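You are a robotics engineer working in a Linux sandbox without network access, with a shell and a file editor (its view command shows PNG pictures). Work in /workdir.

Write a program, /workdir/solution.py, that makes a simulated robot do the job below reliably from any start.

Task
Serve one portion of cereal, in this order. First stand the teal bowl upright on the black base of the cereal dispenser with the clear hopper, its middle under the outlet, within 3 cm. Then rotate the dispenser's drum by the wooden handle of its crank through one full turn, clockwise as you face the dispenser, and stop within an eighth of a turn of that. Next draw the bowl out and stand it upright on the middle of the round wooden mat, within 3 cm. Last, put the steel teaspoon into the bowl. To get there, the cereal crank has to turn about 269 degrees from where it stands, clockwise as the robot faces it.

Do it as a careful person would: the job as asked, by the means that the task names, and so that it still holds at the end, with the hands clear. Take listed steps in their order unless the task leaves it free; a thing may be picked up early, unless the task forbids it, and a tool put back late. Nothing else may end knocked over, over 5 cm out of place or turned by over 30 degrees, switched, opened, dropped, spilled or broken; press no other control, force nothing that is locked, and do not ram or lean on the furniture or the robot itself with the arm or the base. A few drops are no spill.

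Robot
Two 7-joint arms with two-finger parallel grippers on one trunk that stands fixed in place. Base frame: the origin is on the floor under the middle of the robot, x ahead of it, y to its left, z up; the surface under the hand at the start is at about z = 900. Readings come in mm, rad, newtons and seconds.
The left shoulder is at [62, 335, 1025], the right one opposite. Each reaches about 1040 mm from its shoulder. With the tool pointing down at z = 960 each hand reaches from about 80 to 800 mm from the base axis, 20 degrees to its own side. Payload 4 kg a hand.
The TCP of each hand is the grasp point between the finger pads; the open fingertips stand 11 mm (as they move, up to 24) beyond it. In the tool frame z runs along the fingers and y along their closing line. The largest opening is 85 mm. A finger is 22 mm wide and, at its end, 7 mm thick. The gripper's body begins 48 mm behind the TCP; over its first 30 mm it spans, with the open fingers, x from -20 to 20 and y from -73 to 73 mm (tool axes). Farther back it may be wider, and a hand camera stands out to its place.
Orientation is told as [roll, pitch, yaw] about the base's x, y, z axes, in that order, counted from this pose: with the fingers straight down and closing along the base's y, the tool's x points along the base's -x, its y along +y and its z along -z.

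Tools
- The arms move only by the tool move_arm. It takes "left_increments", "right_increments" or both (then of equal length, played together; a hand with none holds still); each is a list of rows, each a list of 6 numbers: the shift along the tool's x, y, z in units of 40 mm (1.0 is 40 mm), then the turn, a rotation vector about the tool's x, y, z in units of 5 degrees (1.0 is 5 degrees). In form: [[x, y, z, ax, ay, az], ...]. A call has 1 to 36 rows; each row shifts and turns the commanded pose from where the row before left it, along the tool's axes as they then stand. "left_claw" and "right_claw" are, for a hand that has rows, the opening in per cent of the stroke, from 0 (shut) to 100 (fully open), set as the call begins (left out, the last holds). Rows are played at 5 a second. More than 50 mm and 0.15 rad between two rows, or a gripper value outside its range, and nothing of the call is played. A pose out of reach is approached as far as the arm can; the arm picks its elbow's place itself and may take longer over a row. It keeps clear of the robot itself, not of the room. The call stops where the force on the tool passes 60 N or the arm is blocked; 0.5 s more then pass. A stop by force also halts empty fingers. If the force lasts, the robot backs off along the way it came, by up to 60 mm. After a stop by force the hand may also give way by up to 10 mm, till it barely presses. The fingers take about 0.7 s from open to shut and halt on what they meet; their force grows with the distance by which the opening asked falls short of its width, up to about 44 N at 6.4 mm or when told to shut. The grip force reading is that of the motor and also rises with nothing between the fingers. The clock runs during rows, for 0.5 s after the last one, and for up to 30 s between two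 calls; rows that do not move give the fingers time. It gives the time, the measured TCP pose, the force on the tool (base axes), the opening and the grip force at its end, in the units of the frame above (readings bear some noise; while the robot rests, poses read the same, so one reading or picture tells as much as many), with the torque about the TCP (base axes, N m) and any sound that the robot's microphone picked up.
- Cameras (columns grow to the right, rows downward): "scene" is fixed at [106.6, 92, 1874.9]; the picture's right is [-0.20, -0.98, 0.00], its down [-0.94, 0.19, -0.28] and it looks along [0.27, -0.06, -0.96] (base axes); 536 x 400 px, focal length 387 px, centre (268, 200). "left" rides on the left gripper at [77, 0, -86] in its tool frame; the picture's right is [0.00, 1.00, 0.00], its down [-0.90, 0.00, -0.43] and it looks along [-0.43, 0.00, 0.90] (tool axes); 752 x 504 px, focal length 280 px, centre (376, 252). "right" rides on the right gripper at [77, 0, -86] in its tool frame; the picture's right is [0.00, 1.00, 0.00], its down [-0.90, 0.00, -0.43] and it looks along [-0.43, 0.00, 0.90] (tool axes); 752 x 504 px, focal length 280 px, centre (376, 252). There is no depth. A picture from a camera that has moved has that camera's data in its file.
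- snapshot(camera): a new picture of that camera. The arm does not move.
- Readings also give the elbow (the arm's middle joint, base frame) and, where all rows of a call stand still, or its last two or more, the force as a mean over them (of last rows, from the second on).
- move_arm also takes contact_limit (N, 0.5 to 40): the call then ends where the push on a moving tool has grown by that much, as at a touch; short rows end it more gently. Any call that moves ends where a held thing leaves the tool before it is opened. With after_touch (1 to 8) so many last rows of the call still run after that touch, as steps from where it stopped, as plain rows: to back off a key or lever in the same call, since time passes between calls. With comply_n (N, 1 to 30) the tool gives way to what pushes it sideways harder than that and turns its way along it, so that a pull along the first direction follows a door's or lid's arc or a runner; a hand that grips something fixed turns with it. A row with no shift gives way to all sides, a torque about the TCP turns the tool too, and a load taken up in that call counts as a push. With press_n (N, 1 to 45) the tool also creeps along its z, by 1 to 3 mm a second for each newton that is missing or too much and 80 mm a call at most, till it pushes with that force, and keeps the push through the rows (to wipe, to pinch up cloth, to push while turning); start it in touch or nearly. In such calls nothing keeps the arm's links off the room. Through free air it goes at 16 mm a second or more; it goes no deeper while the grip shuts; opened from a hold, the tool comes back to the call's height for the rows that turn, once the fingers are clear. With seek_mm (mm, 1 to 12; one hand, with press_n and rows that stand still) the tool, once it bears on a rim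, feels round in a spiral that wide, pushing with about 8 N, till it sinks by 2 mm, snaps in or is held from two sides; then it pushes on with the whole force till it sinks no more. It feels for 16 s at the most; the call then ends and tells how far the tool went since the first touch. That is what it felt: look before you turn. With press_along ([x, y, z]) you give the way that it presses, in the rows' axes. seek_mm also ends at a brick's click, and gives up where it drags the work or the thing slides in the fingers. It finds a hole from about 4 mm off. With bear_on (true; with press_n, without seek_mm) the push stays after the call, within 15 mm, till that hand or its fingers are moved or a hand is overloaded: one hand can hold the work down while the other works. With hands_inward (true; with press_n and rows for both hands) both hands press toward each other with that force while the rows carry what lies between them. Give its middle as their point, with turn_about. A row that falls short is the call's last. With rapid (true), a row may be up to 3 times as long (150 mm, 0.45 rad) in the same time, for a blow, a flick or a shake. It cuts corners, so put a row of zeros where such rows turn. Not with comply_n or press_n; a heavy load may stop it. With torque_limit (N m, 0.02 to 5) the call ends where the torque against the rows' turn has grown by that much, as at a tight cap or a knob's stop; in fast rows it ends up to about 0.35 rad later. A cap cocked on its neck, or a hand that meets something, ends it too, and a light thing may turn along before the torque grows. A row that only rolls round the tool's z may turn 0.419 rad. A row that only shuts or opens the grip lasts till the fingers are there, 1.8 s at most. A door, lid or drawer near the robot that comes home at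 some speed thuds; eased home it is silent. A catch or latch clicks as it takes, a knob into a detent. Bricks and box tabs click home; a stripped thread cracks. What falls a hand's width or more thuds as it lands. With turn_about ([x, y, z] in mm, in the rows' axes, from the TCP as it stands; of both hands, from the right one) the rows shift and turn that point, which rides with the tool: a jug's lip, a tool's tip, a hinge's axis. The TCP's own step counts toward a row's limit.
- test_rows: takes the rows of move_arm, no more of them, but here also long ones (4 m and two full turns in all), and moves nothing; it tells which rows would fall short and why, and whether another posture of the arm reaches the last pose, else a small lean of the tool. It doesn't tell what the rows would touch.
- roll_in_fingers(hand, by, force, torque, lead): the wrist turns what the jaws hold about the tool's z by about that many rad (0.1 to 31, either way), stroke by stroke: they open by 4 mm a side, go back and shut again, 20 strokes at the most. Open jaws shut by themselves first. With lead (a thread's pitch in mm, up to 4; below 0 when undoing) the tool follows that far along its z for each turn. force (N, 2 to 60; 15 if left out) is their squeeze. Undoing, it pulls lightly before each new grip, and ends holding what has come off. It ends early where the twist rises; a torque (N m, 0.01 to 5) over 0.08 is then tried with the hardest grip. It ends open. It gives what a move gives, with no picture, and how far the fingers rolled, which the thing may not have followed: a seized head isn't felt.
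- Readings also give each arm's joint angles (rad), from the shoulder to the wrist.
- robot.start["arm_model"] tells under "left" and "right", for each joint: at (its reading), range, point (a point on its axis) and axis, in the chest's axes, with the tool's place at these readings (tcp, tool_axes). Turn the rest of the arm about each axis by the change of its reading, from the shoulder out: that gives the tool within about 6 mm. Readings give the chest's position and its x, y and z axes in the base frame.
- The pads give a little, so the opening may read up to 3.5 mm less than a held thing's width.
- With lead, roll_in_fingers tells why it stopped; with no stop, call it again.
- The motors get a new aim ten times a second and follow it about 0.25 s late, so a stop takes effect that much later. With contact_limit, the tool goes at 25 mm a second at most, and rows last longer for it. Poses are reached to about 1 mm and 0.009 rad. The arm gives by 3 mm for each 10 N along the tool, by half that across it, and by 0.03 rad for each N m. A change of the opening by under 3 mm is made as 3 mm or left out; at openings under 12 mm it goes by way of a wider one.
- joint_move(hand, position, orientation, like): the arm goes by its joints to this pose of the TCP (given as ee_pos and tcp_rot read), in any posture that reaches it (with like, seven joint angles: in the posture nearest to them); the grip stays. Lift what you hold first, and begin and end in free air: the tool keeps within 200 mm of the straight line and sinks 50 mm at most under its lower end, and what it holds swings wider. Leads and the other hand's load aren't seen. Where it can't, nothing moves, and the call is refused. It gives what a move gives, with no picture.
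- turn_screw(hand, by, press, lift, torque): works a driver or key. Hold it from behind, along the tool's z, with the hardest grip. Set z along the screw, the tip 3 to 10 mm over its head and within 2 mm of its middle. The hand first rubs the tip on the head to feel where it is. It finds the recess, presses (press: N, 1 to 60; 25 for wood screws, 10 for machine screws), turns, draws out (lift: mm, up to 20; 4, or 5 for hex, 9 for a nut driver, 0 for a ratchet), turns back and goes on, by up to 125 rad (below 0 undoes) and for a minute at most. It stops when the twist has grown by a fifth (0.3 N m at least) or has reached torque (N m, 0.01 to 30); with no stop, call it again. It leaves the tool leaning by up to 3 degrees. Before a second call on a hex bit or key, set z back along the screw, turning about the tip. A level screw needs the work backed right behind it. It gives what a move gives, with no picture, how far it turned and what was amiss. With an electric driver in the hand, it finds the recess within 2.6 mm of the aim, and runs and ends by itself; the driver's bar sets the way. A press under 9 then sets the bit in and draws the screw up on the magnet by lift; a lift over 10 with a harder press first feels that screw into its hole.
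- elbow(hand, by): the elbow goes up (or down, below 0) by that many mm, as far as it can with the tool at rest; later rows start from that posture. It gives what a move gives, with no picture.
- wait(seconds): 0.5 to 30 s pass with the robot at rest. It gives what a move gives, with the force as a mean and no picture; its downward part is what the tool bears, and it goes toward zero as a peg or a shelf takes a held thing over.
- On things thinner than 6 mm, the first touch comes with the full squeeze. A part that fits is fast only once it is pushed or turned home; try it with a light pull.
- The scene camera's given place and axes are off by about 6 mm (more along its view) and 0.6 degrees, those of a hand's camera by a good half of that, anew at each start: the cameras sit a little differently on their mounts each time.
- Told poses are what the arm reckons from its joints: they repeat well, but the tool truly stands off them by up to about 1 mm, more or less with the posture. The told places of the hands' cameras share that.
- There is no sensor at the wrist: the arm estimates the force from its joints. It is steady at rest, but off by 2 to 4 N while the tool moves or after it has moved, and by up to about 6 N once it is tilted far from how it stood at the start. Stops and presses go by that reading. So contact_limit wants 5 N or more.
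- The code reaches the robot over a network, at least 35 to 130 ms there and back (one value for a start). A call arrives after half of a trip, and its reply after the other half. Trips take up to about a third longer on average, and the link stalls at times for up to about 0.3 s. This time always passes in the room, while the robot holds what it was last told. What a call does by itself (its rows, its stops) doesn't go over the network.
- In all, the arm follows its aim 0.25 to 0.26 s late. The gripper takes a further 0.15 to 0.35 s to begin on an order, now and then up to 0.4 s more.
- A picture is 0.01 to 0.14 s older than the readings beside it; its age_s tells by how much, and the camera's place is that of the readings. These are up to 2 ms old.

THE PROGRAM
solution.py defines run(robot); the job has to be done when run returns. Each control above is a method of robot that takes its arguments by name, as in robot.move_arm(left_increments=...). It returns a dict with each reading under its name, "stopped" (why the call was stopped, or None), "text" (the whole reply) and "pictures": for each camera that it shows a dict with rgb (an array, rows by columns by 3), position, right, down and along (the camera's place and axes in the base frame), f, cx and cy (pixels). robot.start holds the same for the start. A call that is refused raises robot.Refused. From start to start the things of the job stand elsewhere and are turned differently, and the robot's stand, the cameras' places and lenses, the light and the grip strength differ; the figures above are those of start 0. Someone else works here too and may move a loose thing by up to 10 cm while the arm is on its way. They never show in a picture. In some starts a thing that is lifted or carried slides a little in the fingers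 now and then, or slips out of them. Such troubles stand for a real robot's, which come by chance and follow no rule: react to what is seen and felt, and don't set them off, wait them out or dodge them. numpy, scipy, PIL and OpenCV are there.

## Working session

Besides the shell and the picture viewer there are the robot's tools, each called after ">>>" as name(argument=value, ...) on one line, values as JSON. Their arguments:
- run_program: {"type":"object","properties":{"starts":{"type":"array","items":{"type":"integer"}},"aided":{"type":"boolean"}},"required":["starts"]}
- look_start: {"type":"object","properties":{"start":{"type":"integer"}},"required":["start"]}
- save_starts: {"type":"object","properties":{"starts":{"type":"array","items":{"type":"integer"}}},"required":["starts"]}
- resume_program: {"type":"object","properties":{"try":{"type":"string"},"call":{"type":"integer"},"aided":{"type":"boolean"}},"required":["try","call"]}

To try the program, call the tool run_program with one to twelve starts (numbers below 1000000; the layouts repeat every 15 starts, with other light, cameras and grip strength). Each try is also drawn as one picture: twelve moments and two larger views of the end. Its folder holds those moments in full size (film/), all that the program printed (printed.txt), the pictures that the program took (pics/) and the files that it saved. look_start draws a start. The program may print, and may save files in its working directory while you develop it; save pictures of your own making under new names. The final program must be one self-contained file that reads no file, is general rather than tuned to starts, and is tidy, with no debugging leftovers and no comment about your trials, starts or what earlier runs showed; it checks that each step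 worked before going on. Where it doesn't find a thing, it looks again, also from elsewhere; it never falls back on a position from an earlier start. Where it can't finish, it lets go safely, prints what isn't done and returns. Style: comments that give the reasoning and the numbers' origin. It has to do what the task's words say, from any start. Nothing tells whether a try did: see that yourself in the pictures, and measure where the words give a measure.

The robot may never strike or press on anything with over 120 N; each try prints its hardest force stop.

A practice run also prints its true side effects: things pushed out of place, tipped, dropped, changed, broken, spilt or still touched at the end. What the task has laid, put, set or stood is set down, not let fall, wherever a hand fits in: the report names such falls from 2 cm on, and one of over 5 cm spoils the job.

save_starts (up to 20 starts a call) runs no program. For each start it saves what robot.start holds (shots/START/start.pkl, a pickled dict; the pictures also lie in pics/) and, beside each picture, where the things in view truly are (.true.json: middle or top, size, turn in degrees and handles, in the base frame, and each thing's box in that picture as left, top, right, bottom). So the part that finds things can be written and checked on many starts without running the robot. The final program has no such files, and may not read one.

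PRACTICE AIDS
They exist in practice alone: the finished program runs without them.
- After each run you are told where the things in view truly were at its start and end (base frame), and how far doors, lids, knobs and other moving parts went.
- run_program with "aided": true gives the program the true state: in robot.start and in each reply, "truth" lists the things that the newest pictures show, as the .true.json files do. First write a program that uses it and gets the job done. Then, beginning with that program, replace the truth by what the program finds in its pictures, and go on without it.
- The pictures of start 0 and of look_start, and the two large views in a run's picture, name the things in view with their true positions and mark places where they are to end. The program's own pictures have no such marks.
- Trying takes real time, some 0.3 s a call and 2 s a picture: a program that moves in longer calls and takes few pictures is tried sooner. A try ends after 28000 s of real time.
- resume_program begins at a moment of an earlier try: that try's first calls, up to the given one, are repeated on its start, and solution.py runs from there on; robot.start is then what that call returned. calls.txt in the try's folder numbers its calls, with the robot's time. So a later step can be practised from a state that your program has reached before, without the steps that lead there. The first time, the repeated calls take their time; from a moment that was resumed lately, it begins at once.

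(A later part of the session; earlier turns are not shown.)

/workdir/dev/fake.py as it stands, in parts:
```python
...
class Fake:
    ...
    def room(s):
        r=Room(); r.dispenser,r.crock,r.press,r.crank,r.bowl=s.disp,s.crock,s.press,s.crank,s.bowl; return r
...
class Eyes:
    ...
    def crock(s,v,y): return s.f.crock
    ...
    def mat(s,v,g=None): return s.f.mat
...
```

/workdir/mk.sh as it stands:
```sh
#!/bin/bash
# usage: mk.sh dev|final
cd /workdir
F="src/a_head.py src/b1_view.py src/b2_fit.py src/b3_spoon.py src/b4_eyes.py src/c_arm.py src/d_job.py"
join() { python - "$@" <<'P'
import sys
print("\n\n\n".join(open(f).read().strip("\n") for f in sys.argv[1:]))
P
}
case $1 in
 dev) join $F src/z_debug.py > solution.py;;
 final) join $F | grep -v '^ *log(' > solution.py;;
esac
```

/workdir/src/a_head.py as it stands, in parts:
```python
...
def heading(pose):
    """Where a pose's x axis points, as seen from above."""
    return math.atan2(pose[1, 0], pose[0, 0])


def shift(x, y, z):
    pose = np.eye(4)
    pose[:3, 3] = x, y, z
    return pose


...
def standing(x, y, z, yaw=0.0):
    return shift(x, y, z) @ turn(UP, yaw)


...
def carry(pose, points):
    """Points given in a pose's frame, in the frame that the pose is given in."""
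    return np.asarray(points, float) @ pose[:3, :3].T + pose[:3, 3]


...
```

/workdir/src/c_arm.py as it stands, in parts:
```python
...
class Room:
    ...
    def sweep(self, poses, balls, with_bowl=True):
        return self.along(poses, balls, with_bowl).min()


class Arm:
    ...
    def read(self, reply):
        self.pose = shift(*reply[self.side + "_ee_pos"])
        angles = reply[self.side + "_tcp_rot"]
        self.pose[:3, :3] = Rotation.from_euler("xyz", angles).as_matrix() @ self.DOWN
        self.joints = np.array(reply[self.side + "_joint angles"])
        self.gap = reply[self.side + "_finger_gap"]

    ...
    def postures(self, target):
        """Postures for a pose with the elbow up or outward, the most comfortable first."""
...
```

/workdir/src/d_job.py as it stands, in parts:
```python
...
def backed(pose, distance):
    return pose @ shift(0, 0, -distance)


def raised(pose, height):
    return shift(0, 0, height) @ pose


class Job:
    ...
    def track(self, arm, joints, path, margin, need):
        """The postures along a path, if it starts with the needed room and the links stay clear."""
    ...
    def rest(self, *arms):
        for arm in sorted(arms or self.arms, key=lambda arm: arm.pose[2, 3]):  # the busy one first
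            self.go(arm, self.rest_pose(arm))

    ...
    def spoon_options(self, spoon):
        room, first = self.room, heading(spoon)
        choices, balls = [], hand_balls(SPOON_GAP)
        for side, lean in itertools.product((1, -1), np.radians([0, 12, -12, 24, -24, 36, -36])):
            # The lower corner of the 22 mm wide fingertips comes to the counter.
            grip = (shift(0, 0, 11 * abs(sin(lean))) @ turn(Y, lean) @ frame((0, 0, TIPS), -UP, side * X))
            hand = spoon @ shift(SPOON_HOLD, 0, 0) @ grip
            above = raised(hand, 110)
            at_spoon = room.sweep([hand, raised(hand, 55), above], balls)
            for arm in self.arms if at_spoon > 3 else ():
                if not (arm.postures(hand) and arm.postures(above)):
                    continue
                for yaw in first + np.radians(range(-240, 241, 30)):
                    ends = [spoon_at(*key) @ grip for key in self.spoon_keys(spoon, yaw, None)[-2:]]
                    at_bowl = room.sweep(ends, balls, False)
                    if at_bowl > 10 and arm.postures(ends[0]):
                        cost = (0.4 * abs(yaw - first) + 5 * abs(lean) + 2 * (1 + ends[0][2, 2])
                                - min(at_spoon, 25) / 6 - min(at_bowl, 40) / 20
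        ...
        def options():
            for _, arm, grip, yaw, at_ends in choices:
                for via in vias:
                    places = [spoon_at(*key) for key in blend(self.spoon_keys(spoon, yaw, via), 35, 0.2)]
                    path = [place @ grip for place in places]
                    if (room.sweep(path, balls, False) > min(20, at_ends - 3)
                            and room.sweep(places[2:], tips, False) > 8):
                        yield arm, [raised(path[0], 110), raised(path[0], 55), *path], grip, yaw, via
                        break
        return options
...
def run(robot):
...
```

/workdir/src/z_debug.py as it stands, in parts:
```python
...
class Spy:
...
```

```bash
cd /workdir; for s in 1 2 3; do (JIT=90 SEED=$s python dev/fake.py 0 1 2 3 4 5 6 7 > /tmp/a$s.txt 2>&1 &  JIT=90 SEED=1$s python dev/fake.py 8 9 10 11 12 13 14 > /tmp/b$s.txt 2>&1; wait); done; cat /tmp/[ab][123].txt | grep -c Done; cat /tmp/[ab][123].txt | grep -v "Done" | grep -v swings;  cat /tmp/[ab][123].txt | grep swings | cut -c1-40 | sort -t'[' -k2 -n | head -8
```

```text
43
== 13 Trying to put the spoon into the bowl: no way was found that the arms can go.
Not done: put the spoon into the bowl; leave the crank at its full turn.
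== 14 Trying to put the spoon into the bowl: no way was found that the arms can go.
Not done: put the spoon into the bowl; leave the crank at its full turn.
   5 s 74 swings [26, 44, 45, 45] ['7 40
   5 s 81 swings [26, 40, 44, 45] ['7 28
   5 s 107 swings [27, 41, 42, 58] ['6 2
   4 s 100 swings [28, 48, 53, 56] ['6 2
   7 s 98 swings [29, 38, 41, 45] ['5 20
   7 s 103 swings [32, 38, 45, 47] ['6 3
   12 s 101 swings [35, 45, 48, 49] ['6 
   2 s 56 swings [38, 53, 56, 57] ['2 32
```

```bash
cd /workdir; cat > /tmp/dbg.py <<'P'
import sys,os
sys.argv=['x']; os.environ['JIT']='90'
exec(open('/workdir/dev/fake.py').read())
for seed in (11,12,13):
    rng=np.random.default_rng(seed)
    for n in range(8,15):
        f=Fake(n); D=np.linalg.inv(f.disp)
        if n>=13:
            print(seed,n,'spoon',carry(f.spoon,[80,0,0]).round(),carry(D@f.spoon,[80,0,0]).round(),round(np.degrees(heading(D@f.spoon))),'crock',carry(D,f.crock[:3,3]).round()); run(f)
P
python /tmp/dbg.py; python - <<'P'
import sys
sys.argv=['x']
exec(open('/workdir/dev/fake.py').read())
for n in range(15):
    f=Fake(n); D=np.linalg.inv(f.disp)
    print(n,'disp',f.disp[:2,3].round(),round(np.degrees(heading(f.disp))),'spoon',carry(f.spoon,[80,0,0])[:2].round(),carry(D@f.spoon,[80,0,0])[:2].round(),round(np.degrees(heading(D@f.spoon))),'crock',carry(D,f.crock[:3,3])[:2].round(),'mat',f.mat[:2])
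P
```

```text
11 13 spoon [ 378. -228.  900.] [-282. -208.    0.] -83 crock [  17. -280.    0.]
Done.
11 14 spoon [ 529. -472.  900.] [-231. -419.    0.] -65 crock [  17. -247.    0.]
Done.
12 13 spoon [ 508. -239.  900.] [-152. -219.    0.] -86 crock [  17. -280.    0.]
Done.
12 14 spoon [ 559. -470.  900.] [-201. -417.    0.] -90 crock [  17. -247.    0.]
Done.
13 13 spoon [ 481. -294.  900.] [-179. -274.    0.] -62 crock [  17. -280.    0.]
Trying to put the spoon into the bowl: no way was found that the arms can go.
Not done: put the spoon into the bowl; leave the crank at its full turn.
13 14 spoon [ 612. -385.  900.] [-148. -332.    0.] -75 crock [  17. -247.    0.]
Trying to put the spoon into the bowl: no way was found that the arms can go.
Not done: put the spoon into the bowl; leave the crank at its full turn.
0 disp [609.  20.] 0 spoon [ 378. -154.] [-231. -174.] 2 crock [ -32. -320.] mat [304. 263.]
1 disp [560. -36.] 0 spoon [ 331. -135.] [-229.  -99.] -179 crock [  17. -264.] mat [288. 222.]
2 disp [698. -80.] 0 spoon [ 355. -223.] [-343. -143.] 166 crock [ -21. -320.] mat [406. 315.]
3 disp [742. -80.] 0 spoon [ 587. -235.] [-155. -155.] -20 crock [ -15. -320.] mat [418. 142.]
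4 disp [710. -84.] 0 spoon [ 691. -254.] [ -19. -170.] -32 crock [  17. -366.] mat [415. 152.]
5 disp [597. -80.] 0 spoon [ 237. -198.] [-360. -118.] -122 crock [ -20. -320.] mat [281. 315.]
6 disp [ 783. -151.] -45 spoon [ 512. -140.] [-199. -184.] -104 crock [  16. -247.] mat [711. 136.]
7 disp [ 660. -146.] 0 spoon [ 327. -212.] [-333.  -66.] -101 crock [  17. -354.] mat [399. 274.]
8 disp [ 610. -158.] 0 spoon [ 391. -268.] [-219. -110.] 174 crock [  17. -292.] mat [314. 189.]
9 disp [630. -80.] 0 spoon [ 411. -317.] [-219. -237.] -171 crock [  47. -320.] mat [366. 224.]
10 disp [610. -73.] 0 spoon [ 432. -238.] [-178. -165.] -144 crock [  17. -377.] mat [336. 280.]
11 disp [ 710. -158.] 0 spoon [ 370. -174.] [-340.  -16.] 91 crock [  17. -292.] mat [421. 118.]
12 disp [ 760. -161.] 0 spoon [ 527. -322.] [-233. -161.] 82 crock [  17. -289.] mat [517. 115.]
13 disp [660. -20.] 0 spoon [ 459. -219.] [-201. -199.] -73 crock [  17. -280.] mat [378. 179.]
14 disp [760. -53.] 0 spoon [ 532. -413.] [-228. -360.] -73 crock [  17. -247.] mat [510. 265.]
```

```bash
cd /workdir; python - <<'P'
p='src/d_job.py'; s=open(p).read()
def rep(a,b,n=1):
    global s
    assert s.count(a)==n,(a,s.count(a)); s=s.replace(a,b)
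rep('''            above = raised(hand, 110)
            at_spoon = room.sweep([hand, raised(hand, 55), above], balls)
''','''            above = backed(raised(hand, 50), 60)
            at_spoon = room.sweep([hand, raised(hand, 50), above], balls)
''')
rep('''                        yield arm, [raised(path[0], 110), raised(path[0], 55), *path], grip, yaw, via
''','''                        close = raised(path[0], 50)
                        yield arm, [backed(close, 60), close, *path], grip, yaw, via
''')
open(p,'w').write(s)
P
./mk.sh dev; cat > /tmp/dbg2.py <<'P'
import sys,os
n=int(sys.argv[1]); sys.argv=['x']
exec(open('/workdir/dev/fake.py').read())
f=Fake(n); f.bowl=f.mat.copy(); f.crank=0.; job=Job(Spy(f)); job.room.__dict__.update(f.room().__dict__); job.room.mat=f.mat; job.rest()
base=(job.arms[0].joints.copy(),job.arms[1].joints.copy())
cy=carry(np.linalg.inv(f.disp),f.crock[:3,3])
print('crock',cy.round())
for x in (-160,-190,-220,-250):
    row=[]
    for y in (-120,-80,-40,0,40,80,120):
        ok=''
        for yaw in (0,45,90,135,180,225,270,315):
            sp=f.disp@standing(cy[0]+x,cy[1]+y,0,radians(yaw))@shift(-80,0,0)
            o=job.spoon_options(sp)
            good=False
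            for arm,path,*_ in itertools.islice(o(),20):
                if any(job.track(arm,q,path,0.06,15) for q in arm.postures(path[0])[:4]): good=True; break
            ok+='+' if good else '.'
        row.append(ok)
    print(x,*row,flush=True)
P
timeout 560 python /tmp/dbg2.py 13
```

```text
crock [  17. -280.    0.]
-160 +++++.++ .++...+. .+...... ........ .......+ ..+...++ +++.++++
-190 ++++++++ ++++++++ ++++++++ ++++++++ ++++++++ ++++++++ ++++++++
-220 ++++++++ ++++++++ ++++++++ ++++++++ ++++++++ ++++++++ ++++++++
-250 ++++++++ ++++++++ ++++++++ ++++++++ ++++++++ ++++++++ ++++++++
```

>>> run_program(starts=[51,46,47,48,49,50,52,53,54,55,57,58], aided=true)

```text
start 51: the program ran to its end; ended at 889 s after 343 calls; force stops 0; side effects: none; picture: runs/009_start51/film.png
truly, at the start (base frame, mm): cereal bowl middle [576.0, 21.0, 930.0], turned -47.0 degrees; spot under the cereal dispenser top [783.0, -151.0, 912.0], turned -135.0 degrees; cereal crank middle [719.0, -113.0, 1063.0], turned to 91.2 degrees (shut 0.0, open 360.0); trivet middle [711.0, 136.0, 905.0], turned -39.0 degrees; teaspoon middle [517.0, -137.0, 903.0], turned 31.0 degrees; crock spigot middle [508.0, -226.0, 1128.0], turned to 0.0 degrees (shut 0.0, open 70.0); dish brush middle [316.0, -165.0, 920.0], turned 45.0 degrees; water crock middle [600.0, -318.0, 1078.0], turned -135.0 degrees
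truly, at the end (base frame, mm): cereal bowl middle [710.0, 139.0, 940.0], turned -27.0 degrees; spot under the cereal dispenser top [783.0, -150.0, 912.0], turned -135.0 degrees; cereal crank middle [733.0, -98.0, 1082.0], turned to 358.6 degrees (shut 0.0, open 360.0); trivet middle [711.0, 136.0, 905.0], turned -39.0 degrees; teaspoon middle [532.0, -190.0, 903.0], turned 27.0 degrees; crock spigot middle [508.0, -226.0, 1128.0], turned to 0.0 degrees (shut 0.0, open 70.0); water crock middle [600.0, -318.0, 1078.0], turned -135.0 degrees; dish brush middle [316.0, -165.0, 920.0], turned 45.0 degrees
truly, parts that move: cereal crank turns from 0 (shut) to 360 (open) degrees: 91.2 at the start, 89.6 to 358.6 on the way, 358.6 at the end; crock spigot turns from 0 (shut) to 70 (open) degrees: 0 at the start, 0 to 0 on the way, 0 at the end; left code dial turns from 0 (shut) to 300 (open) degrees: 0 at the start, 0 to 0 on the way, 0 at the end; sandwich press switch turns from -7 (shut) to 7 (open) degrees: -7 at the start, -7 to -7 on the way, -7 at the end; water cupboard drawer slides from 0 (shut) to 406 (open) mm: 0 at the start, 0 to 0 on the way, 0 at the end; door-side garden louvre crank turns from 0 (shut) to 300 (open) degrees: 140 at the start, 140 to 140 on the way, 140 at the end; sandwich press plate turns from 0 (shut) to 100 (open) degrees: -0 at the start, -0 to -0 on the way, -0 at the end; key box door turns from 0 (shut) to 110 (open) degrees: 0 at the start, 0 to 0 on the way, 0 at the end
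Trying to put the spoon into the bowl: the fingers did not shut on the spoon's handle.
Trying to put the spoon into the bowl: no way was found that the arms can go.
Trying to put the spoon into the bowl: no way was found that the arms can go.
Trying to put the spoon into the bowl: no way was found that the arms can go.
Trying to put the spoon into the bowl: no way was found that the arms can go.
Trying to put the spoon into the bowl: no way was found that the arms can go.
Trying to put the spoon into the bowl: no way was found that the arms can go.
Trying to put the spoon into the bowl: no way was found that the arms can go.
Trying to put the spoon into the bowl: no way was found that the arms can go.
Trying to put the spoon into the bowl: no way was found that the arms can go.
Not done: put the spoon into the bowl; leave the crank at its full turn.

start 46: the program ran to its end; ended at 445 s after 210 calls; force stops 0; side effects: none; picture: runs/009_start46/film.png
truly, at the start (base frame, mm): cereal bowl middle [272.0, 15.0, 930.0], turned -175.0 degrees; spot under the cereal dispenser top [560.0, -36.0, 912.0], turned -90.0 degrees; cereal crank middle [488.0, -54.0, 1063.0], turned to 91.2 degrees (shut 0.0, open 360.0); trivet middle [288.0, 222.0, 905.0], turned -119.0 degrees; teaspoon middle [337.0, -135.0, 903.0], turned 1.0 degrees; crock spigot middle [419.0, -300.0, 1128.0], turned to 0.0 degrees (shut 0.0, open 70.0); water crock middle [549.0, -300.0, 1078.0], turned -90.0 degrees; cereal dispenser middle [578.0, -36.0, 1080.0], turned -90.0 degrees; dish brush middle [240.0, -376.0, 920.0], turned 90.0 degrees; sandwich press switch middle [439.0, 270.0, 928.0], turned to -7.0 degrees (shut -7.0, open 7.0); water cupboard drawer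 middle [409.0, -177.0, 771.0], slid to 0.0 (shut 0.0, open 406.0); sandwich press plate middle [553.0, 380.0, 993.0], turned to -0.0 degrees (shut 0.0, open 100.0)
truly, at the end (base frame, mm): cereal bowl middle [291.0, 223.0, 940.0], turned 179.0 degrees; spot under the cereal dispenser top [560.0, -35.0, 912.0], turned -90.0 degrees; cereal crank middle [488.0, -34.0, 1082.0], turned to 355.9 degrees (shut 0.0, open 360.0); trivet middle [288.0, 222.0, 905.0], turned -119.0 degrees; teaspoon middle [266.0, 224.0, 951.0], turned 0.0 degrees; crock spigot middle [419.0, -300.0, 1128.0], turned to 0.0 degrees (shut 0.0, open 70.0); water crock middle [549.0, -300.0, 1078.0], turned -90.0 degrees; dish brush middle [240.0, -376.0, 920.0], turned 90.0 degrees; sandwich press switch middle [439.0, 270.0, 928.0], turned to -7.0 degrees (shut -7.0, open 7.0); sandwich press plate middle [553.0, 380.0, 993.0], turned to -0.0 degrees (shut 0.0, open 100.0); measuring beaker middle [280.0, 524.0, 948.0], turned 90.0 degrees
truly, parts that move: cereal crank turns from 0 (shut) to 360 (open) degrees: 91.2 at the start, 90.9 to 356 on the way, 355.9 at the end; crock spigot turns from 0 (shut) to 70 (open) degrees: 0 at the start, 0 to 0 on the way, 0 at the end; sandwich press switch turns from -7 (shut) to 7 (open) degrees: -7 at the start, -7 to -7 on the way, -7 at the end; water cupboard drawer slides from 0 (shut) to 406 (open) mm: 0 at the start, 0 to 0 on the way, 0 at the end; sandwich press plate turns from 0 (shut) to 100 (open) degrees: -0 at the start, -0 to -0 on the way, -0 at the end; door-side garden louvre first slat turns from 0 (shut) to 76 (open) degrees: 35 at the start, 35 to 35 on the way, 35 at the end; door-side garden louvre second slat turns from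 0 (shut) to 76 (open) degrees: 35 at the start, 35 to 35 on the way, 35 at the end; door-side garden louvre crank turns from 0 (shut) to 300 (open) degrees: 140 at the start, 140 to 140 on the way, 140 at the end
Done.

start 47: the program ran to its end; ended at 677 s after 417 calls; force stops 0; side effects: none; picture: runs/009_start47/film.png
truly, at the start (base frame, mm): cereal bowl middle [431.0, 20.0, 930.0], turned -113.0 degrees; spot under the cereal dispenser top [698.0, -80.0, 912.0], turned -90.0 degrees; cereal crank middle [626.0, -99.0, 1063.0], turned to 91.2 degrees (shut 0.0, open 360.0); trivet middle [406.0, 315.0, 905.0], turned 179.0 degrees; teaspoon middle [361.0, -224.0, 903.0], turned -14.0 degrees; sandwich press switch middle [539.0, 170.0, 928.0], turned to -7.0 degrees (shut -7.0, open 7.0); dish brush middle [378.0, -420.0, 920.0], turned 90.0 degrees; sandwich press plate middle [653.0, 280.0, 993.0], turned to -0.0 degrees (shut 0.0, open 100.0); water crock middle [649.0, -400.0, 1078.0], turned -90.0 degrees; sandwich press middle [676.0, 280.0, 934.0], turned -90.0 degrees; cereal dispenser middle [716.0, -80.0, 1080.0], turned -90.0 degrees; measuring beaker middle [418.0, 480.0, 948.0], turned 90.0 degrees
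truly, at the end (base frame, mm): cereal bowl middle [593.0, -81.0, 938.0], turned -120.0 degrees; cereal crank middle [627.0, -81.0, 1082.0], turned to 359.0 degrees (shut 0.0, open 360.0); trivet middle [406.0, 315.0, 905.0], turned 179.0 degrees; teaspoon middle [361.0, -224.0, 903.0], turned -14.0 degrees; crock spigot middle [519.0, -400.0, 1128.0], turned to 0.0 degrees (shut 0.0, open 70.0); dish brush middle [378.0, -420.0, 920.0], turned 90.0 degrees; measuring beaker middle [418.0, 480.0, 948.0], turned 90.0 degrees; water crock middle [649.0, -400.0, 1078.0], turned -90.0 degrees
truly, parts that move: cereal crank turns from 0 (shut) to 360 (open) degrees: 91.2 at the start, 91.2 to 359 on the way, 359 at the end; sandwich press switch turns from -7 (shut) to 7 (open) degrees: -7 at the start, -7 to -7 on the way, -7 at the end; sandwich press plate turns from 0 (shut) to 100 (open) degrees: -0 at the start, -0 to -0 on the way, -0 at the end; crock spigot turns from 0 (shut) to 70 (open) degrees: 0 at the start, 0 to 0 on the way, 0 at the end; water cupboard drawer slides from 0 (shut) to 406 (open) mm: 0 at the start, 0 to 0 on the way, 0 at the end; door-side garden louvre third slat turns from 0 (shut) to 76 (open) degrees: 35 at the start, 35 to 35 on the way, 35 at the end; door-side garden louvre second slat turns from 0 (shut) to 76 (open) degrees: 35 at the start, 35 to 35 on the way, 35 at the end; door-side garden louvre first slat turns from 0 (shut) to 76 (open) degrees: 35 at the start, 35 to 35 on the way, 35 at the end
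Trying to stand the bowl on the mat: the left arm was stopped (stopped in row 9 (left hand): the held thing left the tool).
Trying to stand the bowl on the mat: the bowl is not where it was seen.
Trying to stand the bowl on the mat: the bowl is not where it was seen.
Trying to stand the bowl on the mat: the bowl is not where it was seen.
Trying to stand the bowl on the mat: the bowl is not where it was seen.
Trying to stand the bowl on the mat: the bowl is not where it was seen.
Trying to stand the bowl on the mat: the bowl is not where it was seen.
Trying to stand the bowl on the mat: the bowl is not where it was seen.
Trying to stand the bowl on the mat: the bowl is not where it was seen.
Trying to stand the bowl on the mat: the bowl is not where it was seen.
Not done: stand the bowl on the mat; put the spoon into the bowl; leave the crank at its full turn.

start 48: the program ran to its end; ended at 382 s after 185 calls; force stops 0; side effects: none; picture: runs/009_start48/film.png
truly, at the start (base frame, mm): cereal bowl middle [532.0, -49.0, 930.0], turned 93.0 degrees; spot under the cereal dispenser top [742.0, -80.0, 912.0], turned -90.0 degrees; cereal crank middle [670.0, -98.0, 1063.0], turned to 91.2 degrees (shut 0.0, open 360.0); trivet middle [418.0, 142.0, 905.0], turned -64.0 degrees; teaspoon middle [581.0, -233.0, 903.0], turned 160.0 degrees; crock spigot middle [569.0, -400.0, 1128.0], turned to 0.0 degrees (shut 0.0, open 70.0); dish brush middle [422.0, -420.0, 920.0], turned 90.0 degrees; sandwich press switch middle [589.0, 170.0, 928.0], turned to -7.0 degrees (shut -7.0, open 7.0); water crock middle [699.0, -400.0, 1078.0], turned -90.0 degrees; sandwich press plate middle [703.0, 280.0, 993.0], turned to -0.0 degrees (shut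 0.0, open 100.0); water cupboard drawer middle [559.0, -277.0, 771.0], slid to 0.0 (shut 0.0, open 406.0)
truly, at the end (base frame, mm): cereal bowl middle [417.0, 141.0, 940.0], turned 104.0 degrees; spot under the cereal dispenser top [742.0, -80.0, 912.0], turned -90.0 degrees; cereal crank middle [670.0, -80.0, 1082.0], turned to 361.1 degrees (shut 0.0, open 360.0); trivet middle [418.0, 142.0, 905.0], turned -64.0 degrees; teaspoon middle [444.0, 131.0, 952.0], turned 162.0 degrees; crock spigot middle [569.0, -400.0, 1128.0], turned to 0.0 degrees (shut 0.0, open 70.0); dish brush middle [422.0, -420.0, 920.0], turned 90.0 degrees; measuring beaker middle [462.0, 480.0, 948.0], turned 90.0 degrees
truly, parts that move: cereal crank turns from 0 (shut) to 360 (open) degrees: 91.2 at the start, 91.2 to 361.1 on the way, 361.1 at the end; crock spigot turns from 0 (shut) to 70 (open) degrees: 0 at the start, 0 to 0 on the way, 0 at the end; sandwich press switch turns from -7 (shut) to 7 (open) degrees: -7 at the start, -7 to -7 on the way, -7 at the end; sandwich press plate turns from 0 (shut) to 100 (open) degrees: -0 at the start, -0 to -0 on the way, -0 at the end; water cupboard drawer slides from 0 (shut) to 406 (open) mm: 0 at the start, 0 to 0 on the way, 0 at the end; door-side garden louvre second slat turns from 0 (shut) to 76 (open) degrees: 35 at the start, 35 to 35 on the way, 35 at the end; door-side garden louvre first slat turns from 0 (shut) to 76 (open) degrees: 35 at the start, 35 to 35 on the way, 35 at the end; snack cupboard drawer slides from 0 (shut) to 406 (open) mm: 0 at the start, 0 to 0 on the way, 0 at the end
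Done.

start 49: the program ran to its end; ended at 402 s after 189 calls; force stops 0; side effects: none; picture: runs/009_start49/film.png
truly, at the start (base frame, mm): cereal bowl middle [432.0, -82.0, 930.0], turned -3.0 degrees; spot under the cereal dispenser top [710.0, -84.0, 912.0], turned -90.0 degrees; cereal crank middle [638.0, -102.0, 1063.0], turned to 91.2 degrees (shut 0.0, open 360.0); trivet middle [415.0, 152.0, 905.0], turned -125.0 degrees; teaspoon middle [686.0, -251.0, 903.0], turned 148.0 degrees; sandwich press switch middle [589.0, 120.0, 928.0], turned to -7.0 degrees (shut -7.0, open 7.0); dish brush middle [390.0, -424.0, 920.0], turned 90.0 degrees; crock spigot middle [569.0, -450.0, 1128.0], turned to 0.0 degrees (shut 0.0, open 70.0); sandwich press plate middle [703.0, 230.0, 993.0], turned to -0.0 degrees (shut 0.0, open 100.0); measuring beaker middle [430.0, 476.0, 948.0], turned 90.0 degrees
truly, at the end (base frame, mm): cereal bowl middle [416.0, 153.0, 940.0], turned 18.0 degrees; spot under the cereal dispenser top [710.0, -84.0, 912.0], turned -90.0 degrees; cereal crank middle [638.0, -83.0, 1082.0], turned to 359.4 degrees (shut 0.0, open 360.0); trivet middle [415.0, 152.0, 905.0], turned -125.0 degrees; teaspoon middle [437.0, 142.0, 950.0], turned 151.0 degrees; crock spigot middle [569.0, -450.0, 1128.0], turned to 0.0 degrees (shut 0.0, open 70.0); dish brush middle [390.0, -424.0, 920.0], turned 90.0 degrees; measuring beaker middle [430.0, 476.0, 948.0], turned 90.0 degrees
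truly, parts that move: cereal crank turns from 0 (shut) to 360 (open) degrees: 91.2 at the start, 90.9 to 359.4 on the way, 359.4 at the end; sandwich press switch turns from -7 (shut) to 7 (open) degrees: -7 at the start, -7 to -7 on the way, -7 at the end; crock spigot turns from 0 (shut) to 70 (open) degrees: 0 at the start, 0 to 0 on the way, 0 at the end; sandwich press plate turns from 0 (shut) to 100 (open) degrees: -0 at the start, -0 to -0 on the way, -0 at the end; snack cupboard drawer slides from 0 (shut) to 406 (open) mm: 0 at the start, 0 to 0 on the way, 0 at the end; water cupboard drawer slides from 0 (shut) to 406 (open) mm: 0 at the start, 0 to 0 on the way, 0 at the end; door-side garden louvre first slat turns from 0 (shut) to 76 (open) degrees: 35 at the start, 35 to 35 on the way, 35 at the end; ice maker lid turns from 0 (shut) to 88 (open) degrees: -0 at the start, -0 to -0 on the way, -0 at the end
Done.

start 50: the program ran to its end; ended at 492 s after 232 calls; force stops 0; side effects: none; picture: runs/009_start50/film.png
truly, at the start (base frame, mm): cereal bowl middle [285.0, 70.0, 930.0], turned -122.0 degrees; spot under the cereal dispenser top [597.0, -80.0, 912.0], turned -90.0 degrees; cereal crank middle [525.0, -99.0, 1063.0], turned to 91.2 degrees (shut 0.0, open 360.0); trivet middle [281.0, 315.0, 905.0], turned -67.0 degrees; teaspoon middle [240.0, -193.0, 903.0], turned 58.0 degrees; crock spigot middle [419.0, -400.0, 1128.0], turned to 0.0 degrees (shut 0.0, open 70.0); sandwich press switch middle [439.0, 170.0, 928.0], turned to -7.0 degrees (shut -7.0, open 7.0); sandwich press plate middle [553.0, 280.0, 993.0], turned to -0.0 degrees (shut 0.0, open 100.0); water crock middle [549.0, -400.0,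 1078.0], turned -90.0 degrees; dish brush middle [277.0, -420.0, 920.0], turned 90.0 degrees; cereal dispenser middle [615.0, -80.0, 1080.0], turned -90.0 degrees; sandwich press middle [576.0, 280.0, 934.0], turned -90.0 degrees; measuring beaker middle [317.0, 480.0, 948.0], turned 90.0 degrees
truly, at the end (base frame, mm): cereal bowl middle [278.0, 313.0, 940.0], turned -101.0 degrees; spot under the cereal dispenser top [597.0, -80.0, 912.0], turned -90.0 degrees; cereal crank middle [525.0, -80.0, 1082.0], turned to 361.3 degrees (shut 0.0, open 360.0); trivet middle [281.0, 315.0, 905.0], turned -67.0 degrees; teaspoon middle [264.0, 287.0, 954.0], turned 60.0 degrees; crock spigot middle [419.0, -400.0, 1128.0], turned to 0.0 degrees (shut 0.0, open 70.0); water crock middle [549.0, -400.0, 1078.0], turned -90.0 degrees; sandwich press plate middle [553.0, 280.0, 993.0], turned to -0.0 degrees (shut 0.0, open 100.0); dish brush middle [277.0, -420.0, 920.0], turned 90.0 degrees; measuring beaker middle [317.0, 480.0, 948.0], turned 90.0 degrees; sandwich press switch middle [439.0, 170.0, 928.0], turned to -7.0 degrees (shut -7.0, open 7.0); sandwich press middle [576.0, 280.0, 934.0], turned -90.0 degrees
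truly, parts that move: cereal crank turns from 0 (shut) to 360 (open) degrees: 91.2 at the start, 90.8 to 361.3 on the way, 361.3 at the end; crock spigot turns from 0 (shut) to 70 (open) degrees: 0 at the start, 0 to 0 on the way, 0 at the end; sandwich press switch turns from -7 (shut) to 7 (open) degrees: -7 at the start, -7 to -7 on the way, -7 at the end; sandwich press plate turns from 0 (shut) to 100 (open) degrees: -0 at the start, -0 to -0 on the way, -0 at the end; corner garden louvre crank turns from 0 (shut) to 300 (open) degrees: 140 at the start, 140 to 140 on the way, 140 at the end; water cupboard drawer slides from 0 (shut) to 406 (open) mm: 0 at the start, 0 to 0 on the way, 0 at the end; door-side garden louvre second slat turns from 0 (shut) to 76 (open) degrees: 35 at the start, 35 to 35 on the way, 35 at the end; door-side garden louvre first slat turns from 0 (shut) to 76 (open) degrees: 35 at the start, 35 to 35 on the way, 35 at the end
Trying to stand the bowl under the outlet: the bowl is not where it was seen.
Done.

start 52: the program ran to its end; ended at 429 s after 207 calls; force stops 0; side effects: none; picture: runs/009_start52/film.png
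truly, at the start (base frame, mm): cereal bowl middle [356.0, 48.0, 930.0], turned 0.0 degrees; spot under the cereal dispenser top [660.0, -146.0, 912.0], turned -90.0 degrees; cereal crank middle [588.0, -164.0, 1063.0], turned to 91.2 degrees (shut 0.0, open 360.0); trivet middle [399.0, 274.0, 905.0], turned -78.0 degrees; teaspoon middle [328.0, -206.0, 903.0], turned 79.0 degrees; sandwich press switch middle [539.0, 70.0, 928.0], turned to -7.0 degrees (shut -7.0, open 7.0); sandwich press plate middle [653.0, 180.0, 993.0], turned to -0.0 degrees (shut 0.0, open 100.0); measuring beaker middle [380.0, 414.0, 948.0], turned 90.0 degrees; dish brush middle [340.0, -486.0, 920.0], turned 90.0 degrees; sandwich press middle [676.0, 180.0, 934.0], turned -90.0 degrees; cereal dispenser middle [678.0, -146.0, 1080.0], turned -90.0 degrees
truly, at the end (base frame, mm): cereal bowl middle [390.0, 271.0, 940.0], turned 6.0 degrees; spot under the cereal dispenser top [660.0, -146.0, 912.0], turned -90.0 degrees; cereal crank middle [588.0, -146.0, 1082.0], turned to 359.2 degrees (shut 0.0, open 360.0); trivet middle [399.0, 274.0, 905.0], turned -78.0 degrees; teaspoon middle [372.0, 249.0, 953.0], turned 51.0 degrees; measuring beaker middle [380.0, 414.0, 948.0], turned 90.0 degrees; dish brush middle [340.0, -486.0, 920.0], turned 90.0 degrees; ice maker lid middle [553.0, 600.0, 1146.0], turned to -0.0 degrees (shut 0.0, open 88.0)
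truly, parts that move: cereal crank turns from 0 (shut) to 360 (open) degrees: 91.2 at the start, 91.2 to 359.2 on the way, 359.2 at the end; sandwich press switch turns from -7 (shut) to 7 (open) degrees: -7 at the start, -7 to -7 on the way, -7 at the end; sandwich press plate turns from 0 (shut) to 100 (open) degrees: -0 at the start, -0 to -0 on the way, -0 at the end; ice maker button slides from 0 (shut) to 4 (open) mm: -0 at the start, -0 to -0 on the way, -0 at the end; ice maker lid turns from 0 (shut) to 88 (open) degrees: -0 at the start, -0 to -0 on the way, -0 at the end; crock spigot turns from 0 (shut) to 70 (open) degrees: 0 at the start, 0 to 0 on the way, 0 at the end; door-side garden louvre first slat turns from 0 (shut) to 76 (open) degrees: 35 at the start, 35 to 35 on the way, 35 at the end; door-side garden louvre second slat turns from 0 (shut) to 76 (open) degrees: 35 at the start, 35 to 35 on the way, 35 at the end
Done.

start 53: the program ran to its end; ended at 414 s after 201 calls; force stops 0; side effects: none; picture: runs/009_start53/film.png
truly, at the start (base frame, mm): cereal bowl middle [343.0, -101.0, 930.0], turned -138.0 degrees; spot under the cereal dispenser top [610.0, -158.0, 912.0], turned -90.0 degrees; cereal crank middle [538.0, -176.0, 1063.0], turned to 91.2 degrees (shut 0.0, open 360.0); trivet middle [314.0, 189.0, 905.0], turned 26.0 degrees; teaspoon middle [397.0, -269.0, 903.0], turned -6.0 degrees; crock spigot middle [469.0, -450.0, 1128.0], turned to 0.0 degrees (shut 0.0, open 70.0); water crock middle [599.0, -450.0, 1078.0], turned -90.0 degrees; sandwich press switch middle [489.0, 120.0, 928.0], turned to -7.0 degrees (shut -7.0, open 7.0); dish brush middle [290.0, -498.0, 920.0], turned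 90.0 degrees; cereal dispenser middle [628.0, -158.0, 1080.0], turned -90.0 degrees; sandwich press plate middle [603.0, 230.0, 993.0], turned to -0.0 degrees (shut 0.0, open 100.0); sandwich press middle [626.0, 230.0, 934.0], turned -90.0 degrees; water cupboard drawer middle [459.0, -327.0, 771.0], slid to 0.0 (shut 0.0, open 406.0); sandwich press plug middle [838.0, 200.0, 1050.0], turned -90.0 degrees
truly, at the end (base frame, mm): cereal bowl middle [313.0, 189.0, 940.0], turned -119.0 degrees; spot under the cereal dispenser top [610.0, -157.0, 912.0], turned -90.0 degrees; cereal crank middle [538.0, -157.0, 1082.0], turned to 358.1 degrees (shut 0.0, open 360.0); trivet middle [314.0, 189.0, 905.0], turned 26.0 degrees; teaspoon middle [290.0, 204.0, 952.0], turned -36.0 degrees; measuring beaker middle [330.0, 402.0, 948.0], turned 90.0 degrees; water crock middle [599.0, -450.0, 1078.0], turned -90.0 degrees; dish brush middle [290.0, -498.0, 920.0], turned 90.0 degrees; sandwich press plate middle [603.0, 230.0, 993.0], turned to -0.0 degrees (shut 0.0, open 100.0); ice maker lid middle [503.0, 650.0, 1146.0], turned to -0.0 degrees (shut 0.0, open 88.0); sandwich press switch middle [489.0, 120.0, 928.0], turned to -7.0 degrees (shut -7.0, open 7.0)
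truly, parts that move: cereal crank turns from 0 (shut) to 360 (open) degrees: 91.2 at the start, 90.8 to 358.2 on the way, 358.1 at the end; crock spigot turns from 0 (shut) to 70 (open) degrees: 0 at the start, 0 to 0 on the way, 0 at the end; sandwich press switch turns from -7 (shut) to 7 (open) degrees: -7 at the start, -7 to -7 on the way, -7 at the end; sandwich press plate turns from 0 (shut) to 100 (open) degrees: -0 at the start, -0 to -0 on the way, -0 at the end; water cupboard drawer slides from 0 (shut) to 406 (open) mm: 0 at the start, 0 to 0 on the way, 0 at the end; ice maker lid turns from 0 (shut) to 88 (open) degrees: -0 at the start, -0 to -0 on the way, -0 at the end; ice maker button slides from 0 (shut) to 4 (open) mm: -0 at the start, -0 to -0 on the way, -0 at the end; corner garden louvre crank turns from 0 (shut) to 300 (open) degrees: 140 at the start, 140 to 140 on the way, 140 at the end
Done.

start 54: the program ran to its end; ended at 599 s after 279 calls; force stops 0; side effects: none; picture: runs/009_start54/film.png
truly, at the start (base frame, mm): cereal bowl middle [387.0, -85.0, 930.0], turned -81.0 degrees; spot under the cereal dispenser top [630.0, -80.0, 912.0], turned -90.0 degrees; cereal crank middle [558.0, -98.0, 1063.0], turned to 91.2 degrees (shut 0.0, open 360.0); trivet middle [366.0, 224.0, 905.0], turned 2.0 degrees; teaspoon middle [417.0, -316.0, 903.0], turned 9.0 degrees; crock spigot middle [519.0, -400.0, 1128.0], turned to 0.0 degrees (shut 0.0, open 70.0); dish brush middle [310.0, -420.0, 920.0], turned 90.0 degrees; sandwich press switch middle [539.0, 170.0, 928.0], turned to -7.0 degrees (shut -7.0, open 7.0); water crock middle [649.0, -400.0, 1078.0], turned -90.0 degrees; cereal dispenser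 middle [648.0, -80.0, 1080.0], turned -90.0 degrees; sandwich press plate middle [653.0, 280.0, 993.0], turned to -0.0 degrees (shut 0.0, open 100.0)
truly, at the end (base frame, mm): cereal bowl middle [365.0, 225.0, 940.0], turned -51.0 degrees; spot under the cereal dispenser top [630.0, -80.0, 912.0], turned -90.0 degrees; cereal crank middle [558.0, -79.0, 1082.0], turned to 358.8 degrees (shut 0.0, open 360.0); trivet middle [366.0, 224.0, 905.0], turned 2.0 degrees; teaspoon middle [346.0, 248.0, 955.0], turned -50.0 degrees; crock spigot middle [519.0, -400.0, 1128.0], turned to 0.0 degrees (shut 0.0, open 70.0); dish brush middle [310.0, -420.0, 920.0], turned 90.0 degrees; measuring beaker middle [350.0, 480.0, 948.0], turned 90.0 degrees; water crock middle [649.0, -400.0, 1078.0], turned -90.0 degrees
truly, parts that move: cereal crank turns from 0 (shut) to 360 (open) degrees: 91.2 at the start, 91.2 to 358.8 on the way, 358.8 at the end; crock spigot turns from 0 (shut) to 70 (open) degrees: 0 at the start, 0 to 0 on the way, 0 at the end; sandwich press switch turns from -7 (shut) to 7 (open) degrees: -7 at the start, -7 to -7 on the way, -7 at the end; sandwich press plate turns from 0 (shut) to 100 (open) degrees: -0 at the start, -0 to -0 on the way, -0 at the end; door-side garden louvre crank turns from 0 (shut) to 300 (open) degrees: 140 at the start, 140 to 140 on the way, 140 at the end; water cupboard drawer slides from 0 (shut) to 406 (open) mm: 0 at the start, 0 to 0 on the way, 0 at the end; door-side garden louvre third slat turns from 0 (shut) to 76 (open) degrees: 35 at the start, 35 to 35 on the way, 35 at the end; door-side garden louvre second slat turns from 0 (shut) to 76 (open) degrees: 35 at the start, 35 to 35 on the way, 35 at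 the end
Trying to stand the bowl under the outlet: the bowl is not where it was seen.
Trying to put the spoon into the bowl: the right arm was stopped (stopped in row 7 (right hand): the held thing left the tool).
Done.

start 55: the program ran to its end; ended at 520 s after 243 calls; force stops 0; side effects: none; picture: runs/009_start55/film.png
truly, at the start (base frame, mm): cereal bowl middle [374.0, -9.0, 930.0], turned -179.0 degrees; spot under the cereal dispenser top [610.0, -73.0, 912.0], turned -90.0 degrees; cereal crank middle [538.0, -92.0, 1063.0], turned to 91.2 degrees (shut 0.0, open 360.0); trivet middle [336.0, 280.0, 905.0], turned 80.0 degrees; teaspoon middle [437.0, -234.0, 903.0], turned 36.0 degrees; crock spigot middle [469.0, -450.0, 1128.0], turned to 0.0 degrees (shut 0.0, open 70.0); sandwich press switch middle [489.0, 120.0, 928.0], turned to -7.0 degrees (shut -7.0, open 7.0); dish brush middle [290.0, -413.0, 920.0], turned 90.0 degrees; water crock middle [599.0, -450.0, 1078.0], turned -90.0 degrees; sandwich press plate middle [603.0, 230.0, 993.0], turned to -0.0 degrees (shut 0.0, open 100.0); cereal dispenser middle [628.0, -73.0, 1080.0], turned -90.0 degrees; sandwich press middle [626.0, 230.0, 934.0], turned -90.0 degrees; water cupboard drawer middle [459.0, -328.0, 771.0], slid to 0.0 (shut 0.0, open 406.0); measuring beaker middle [330.0, 487.0, 948.0], turned 90.0 degrees; snack cupboard drawer middle [459.0, 277.0, 771.0], slid to 0.0 (shut 0.0, open 406.0)
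truly, at the end (base frame, mm): cereal bowl middle [335.0, 280.0, 940.0], turned 177.0 degrees; spot under the cereal dispenser top [610.0, -73.0, 912.0], turned -90.0 degrees; cereal crank middle [538.0, -73.0, 1082.0], turned to 358.5 degrees (shut 0.0, open 360.0); trivet middle [336.0, 280.0, 905.0], turned 79.0 degrees; teaspoon middle [335.0, 309.0, 953.0], turned -86.0 degrees; crock spigot middle [469.0, -450.0, 1128.0], turned to 0.0 degrees (shut 0.0, open 70.0); dish brush middle [290.0, -413.0, 920.0], turned 90.0 degrees; measuring beaker middle [330.0, 487.0, 948.0], turned 90.0 degrees; water crock middle [599.0, -450.0, 1078.0], turned -90.0 degrees; sandwich press plate middle [603.0, 230.0, 993.0], turned to -0.0 degrees (shut 0.0, open 100.0); ice maker lid middle [503.0, 650.0, 1146.0], turned to -0.0 degrees (shut 0.0, open 88.0); sandwich press switch middle [489.0, 120.0, 928.0], turned to -7.0 degrees (shut -7.0, open 7.0)
truly, parts that move: cereal crank turns from 0 (shut) to 360 (open) degrees: 91.2 at the start, 91.2 to 358.5 on the way, 358.5 at the end; crock spigot turns from 0 (shut) to 70 (open) degrees: 0 at the start, 0 to 0 on the way, 0 at the end; sandwich press switch turns from -7 (shut) to 7 (open) degrees: -7 at the start, -7 to -7 on the way, -7 at the end; sandwich press plate turns from 0 (shut) to 100 (open) degrees: -0 at the start, -0 to -0 on the way, -0 at the end; water cupboard drawer slides from 0 (shut) to 406 (open) mm: 0 at the start, 0 to 0 on the way, 0 at the end; snack cupboard drawer slides from 0 (shut) to 406 (open) mm: 0 at the start, 0 to 0 on the way, 0 at the end; ice maker lid turns from 0 (shut) to 88 (open) degrees: -0 at the start, -0 to -0 on the way, -0 at the end; ice maker button slides from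 0 (shut) to 4 (open) mm: -0 at the start, -0 to -0 on the way, -0 at the end
Trying to put the spoon into the bowl: the right arm was stopped (stopped in row 15 (right hand): the held thing left the tool).
Done.

start 57: the program ran to its end; ended at 961 s after 381 calls; force stops 0; side effects: teaspoon was let fall 4 cm into its place; picture: runs/009_start57/film.png
truly, at the start (base frame, mm): cereal bowl middle [545.0, -147.0, 930.0], turned -58.0 degrees; spot under the cereal dispenser top [760.0, -161.0, 912.0], turned -90.0 degrees; cereal crank middle [688.0, -179.0, 1063.0], turned to 91.2 degrees (shut 0.0, open 360.0); trivet middle [517.0, 115.0, 905.0], turned -127.0 degrees; teaspoon middle [526.0, -328.0, 903.0], turned -98.0 degrees; crock spigot middle [619.0, -450.0, 1128.0], turned to 0.0 degrees (shut 0.0, open 70.0); sandwich press switch middle [639.0, 120.0, 928.0], turned to -7.0 degrees (shut -7.0, open 7.0); dish brush middle [440.0, -501.0, 920.0], turned 90.0 degrees; sandwich press plate middle [753.0, 230.0, 993.0], turned to -0.0 degrees (shut 0.0, open 100.0); cereal dispenser middle [778.0, -161.0, 1080.0], turned -90.0 degrees; measuring beaker middle [480.0, 399.0, 948.0], turned 90.0 degrees; sandwich press middle [776.0, 230.0, 934.0], turned -90.0 degrees
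truly, at the end (base frame, mm): cereal bowl middle [508.0, 107.0, 940.0], turned -39.0 degrees; spot under the cereal dispenser top [760.0, -160.0, 912.0], turned -90.0 degrees; cereal crank middle [688.0, -162.0, 1082.0], turned to 364.7 degrees (shut 0.0, open 360.0); trivet middle [517.0, 115.0, 905.0], turned -127.0 degrees; teaspoon middle [508.0, 137.0, 954.0], turned -126.0 degrees; crock spigot middle [619.0, -450.0, 1128.0], turned to 0.0 degrees (shut 0.0, open 70.0); measuring beaker middle [480.0, 399.0, 948.0], turned 90.0 degrees; dish brush middle [440.0, -501.0, 920.0], turned 90.0 degrees
truly, parts that move: cereal crank turns from 0 (shut) to 360 (open) degrees: 91.2 at the start, 91.2 to 364.7 on the way, 364.7 at the end; crock spigot turns from 0 (shut) to 70 (open) degrees: 0 at the start, 0 to 0 on the way, 0 at the end; sandwich press switch turns from -7 (shut) to 7 (open) degrees: -7 at the start, -7 to -7 on the way, -7 at the end; sandwich press plate turns from 0 (shut) to 100 (open) degrees: -0 at the start, -0 to -0 on the way, -0 at the end; ice maker lid turns from 0 (shut) to 88 (open) degrees: -0 at the start, -0 to -0 on the way, -0 at the end; snack cupboard drawer slides from 0 (shut) to 406 (open) mm: 0 at the start, 0 to 0 on the way, 0 at the end; water cupboard drawer slides from 0 (shut) to 406 (open) mm: 0 at the start, 0 to 0 on the way, 0 at the end; door-side garden louvre first slat turns from 0 (shut) to 76 (open) degrees: 35 at the start, 35 to 35 on the way, 35 at the end
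Trying to put the spoon into the bowl: the spoon is not seen in the bowl.
Trying to put the spoon into the bowl: the spoon is not where it was seen.
Trying to put the spoon into the bowl: the spoon is not where it was seen.
Trying to put the spoon into the bowl: the spoon is not where it was seen.
Trying to put the spoon into the bowl: the spoon is nowhere to be seen.
Trying to put the spoon into the bowl: the spoon is not where it was seen.
Trying to put the spoon into the bowl: the spoon is nowhere to be seen.
Trying to put the spoon into the bowl: the spoon is nowhere to be seen.
Trying to put the spoon into the bowl: the spoon is nowhere to be seen.
Trying to put the spoon into the bowl: the spoon is nowhere to be seen.
Not done: put the spoon into the bowl; leave the crank at its full turn.

start 58: the program ran to its end; ended at 415 s after 212 calls; force stops 0; side effects: none; picture: runs/009_start58/film.png
truly, at the start (base frame, mm): cereal bowl middle [388.0, -30.0, 930.0], turned 43.0 degrees; spot under the cereal dispenser top [660.0, -20.0, 912.0], turned -90.0 degrees; cereal crank middle [588.0, -39.0, 1063.0], turned to 91.2 degrees (shut 0.0, open 360.0); trivet middle [378.0, 179.0, 905.0], turned 7.0 degrees; teaspoon middle [457.0, -213.0, 903.0], turned 107.0 degrees; crock spigot middle [519.0, -300.0, 1128.0], turned to 0.0 degrees (shut 0.0, open 70.0); dish brush middle [340.0, -360.0, 920.0], turned 90.0 degrees; water crock middle [649.0, -300.0, 1078.0], turned -90.0 degrees; sandwich press switch middle [539.0, 270.0, 928.0], turned to -7.0 degrees (shut -7.0, open 7.0); cereal dispenser middle [678.0, -20.0, 1080.0], turned -90.0 degrees; water cupboard drawer middle [509.0, -178.0, 771.0], slid to 0.0 (shut 0.0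, open 406.0)
truly, at the end (base frame, mm): cereal bowl middle [378.0, 177.0, 940.0], turned 82.0 degrees; spot under the cereal dispenser top [660.0, -20.0, 912.0], turned -90.0 degrees; cereal crank middle [588.0, -19.0, 1082.0], turned to 357.8 degrees (shut 0.0, open 360.0); trivet middle [378.0, 179.0, 905.0], turned 7.0 degrees; teaspoon middle [375.0, 150.0, 951.0], turned 79.0 degrees; crock spigot middle [519.0, -300.0, 1128.0], turned to 0.0 degrees (shut 0.0, open 70.0); dish brush middle [340.0, -360.0, 920.0], turned 90.0 degrees; water crock middle [649.0, -300.0, 1078.0], turned -90.0 degrees; measuring beaker middle [380.0, 540.0, 948.0], turned 90.0 degrees
truly, parts that move: cereal crank turns from 0 (shut) to 360 (open) degrees: 91.2 at the start, 91.2 to 357.8 on the way, 357.8 at the end; crock spigot turns from 0 (shut) to 70 (open) degrees: 0 at the start, 0 to 0 on the way, 0 at the end; sandwich press switch turns from -7 (shut) to 7 (open) degrees: -7 at the start, -7 to -7 on the way, -7 at the end; water cupboard drawer slides from 0 (shut) to 406 (open) mm: 0 at the start, 0 to 0 on the way, 0 at the end; sandwich press plate turns from 0 (shut) to 100 (open) degrees: -0 at the start, -0 to -0 on the way, -0 at the end; door-side garden louvre crank turns from 0 (shut) to 300 (open) degrees: 140 at the start, 140 to 140 on the way, 140 at the end; snack cupboard drawer slides from 0 (shut) to 406 (open) mm: 0 at the start, 0 to 0 on the way, 0 at the end
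Trying to stand the bowl under the outlet: the bowl is not where it was seen.
Done.
```

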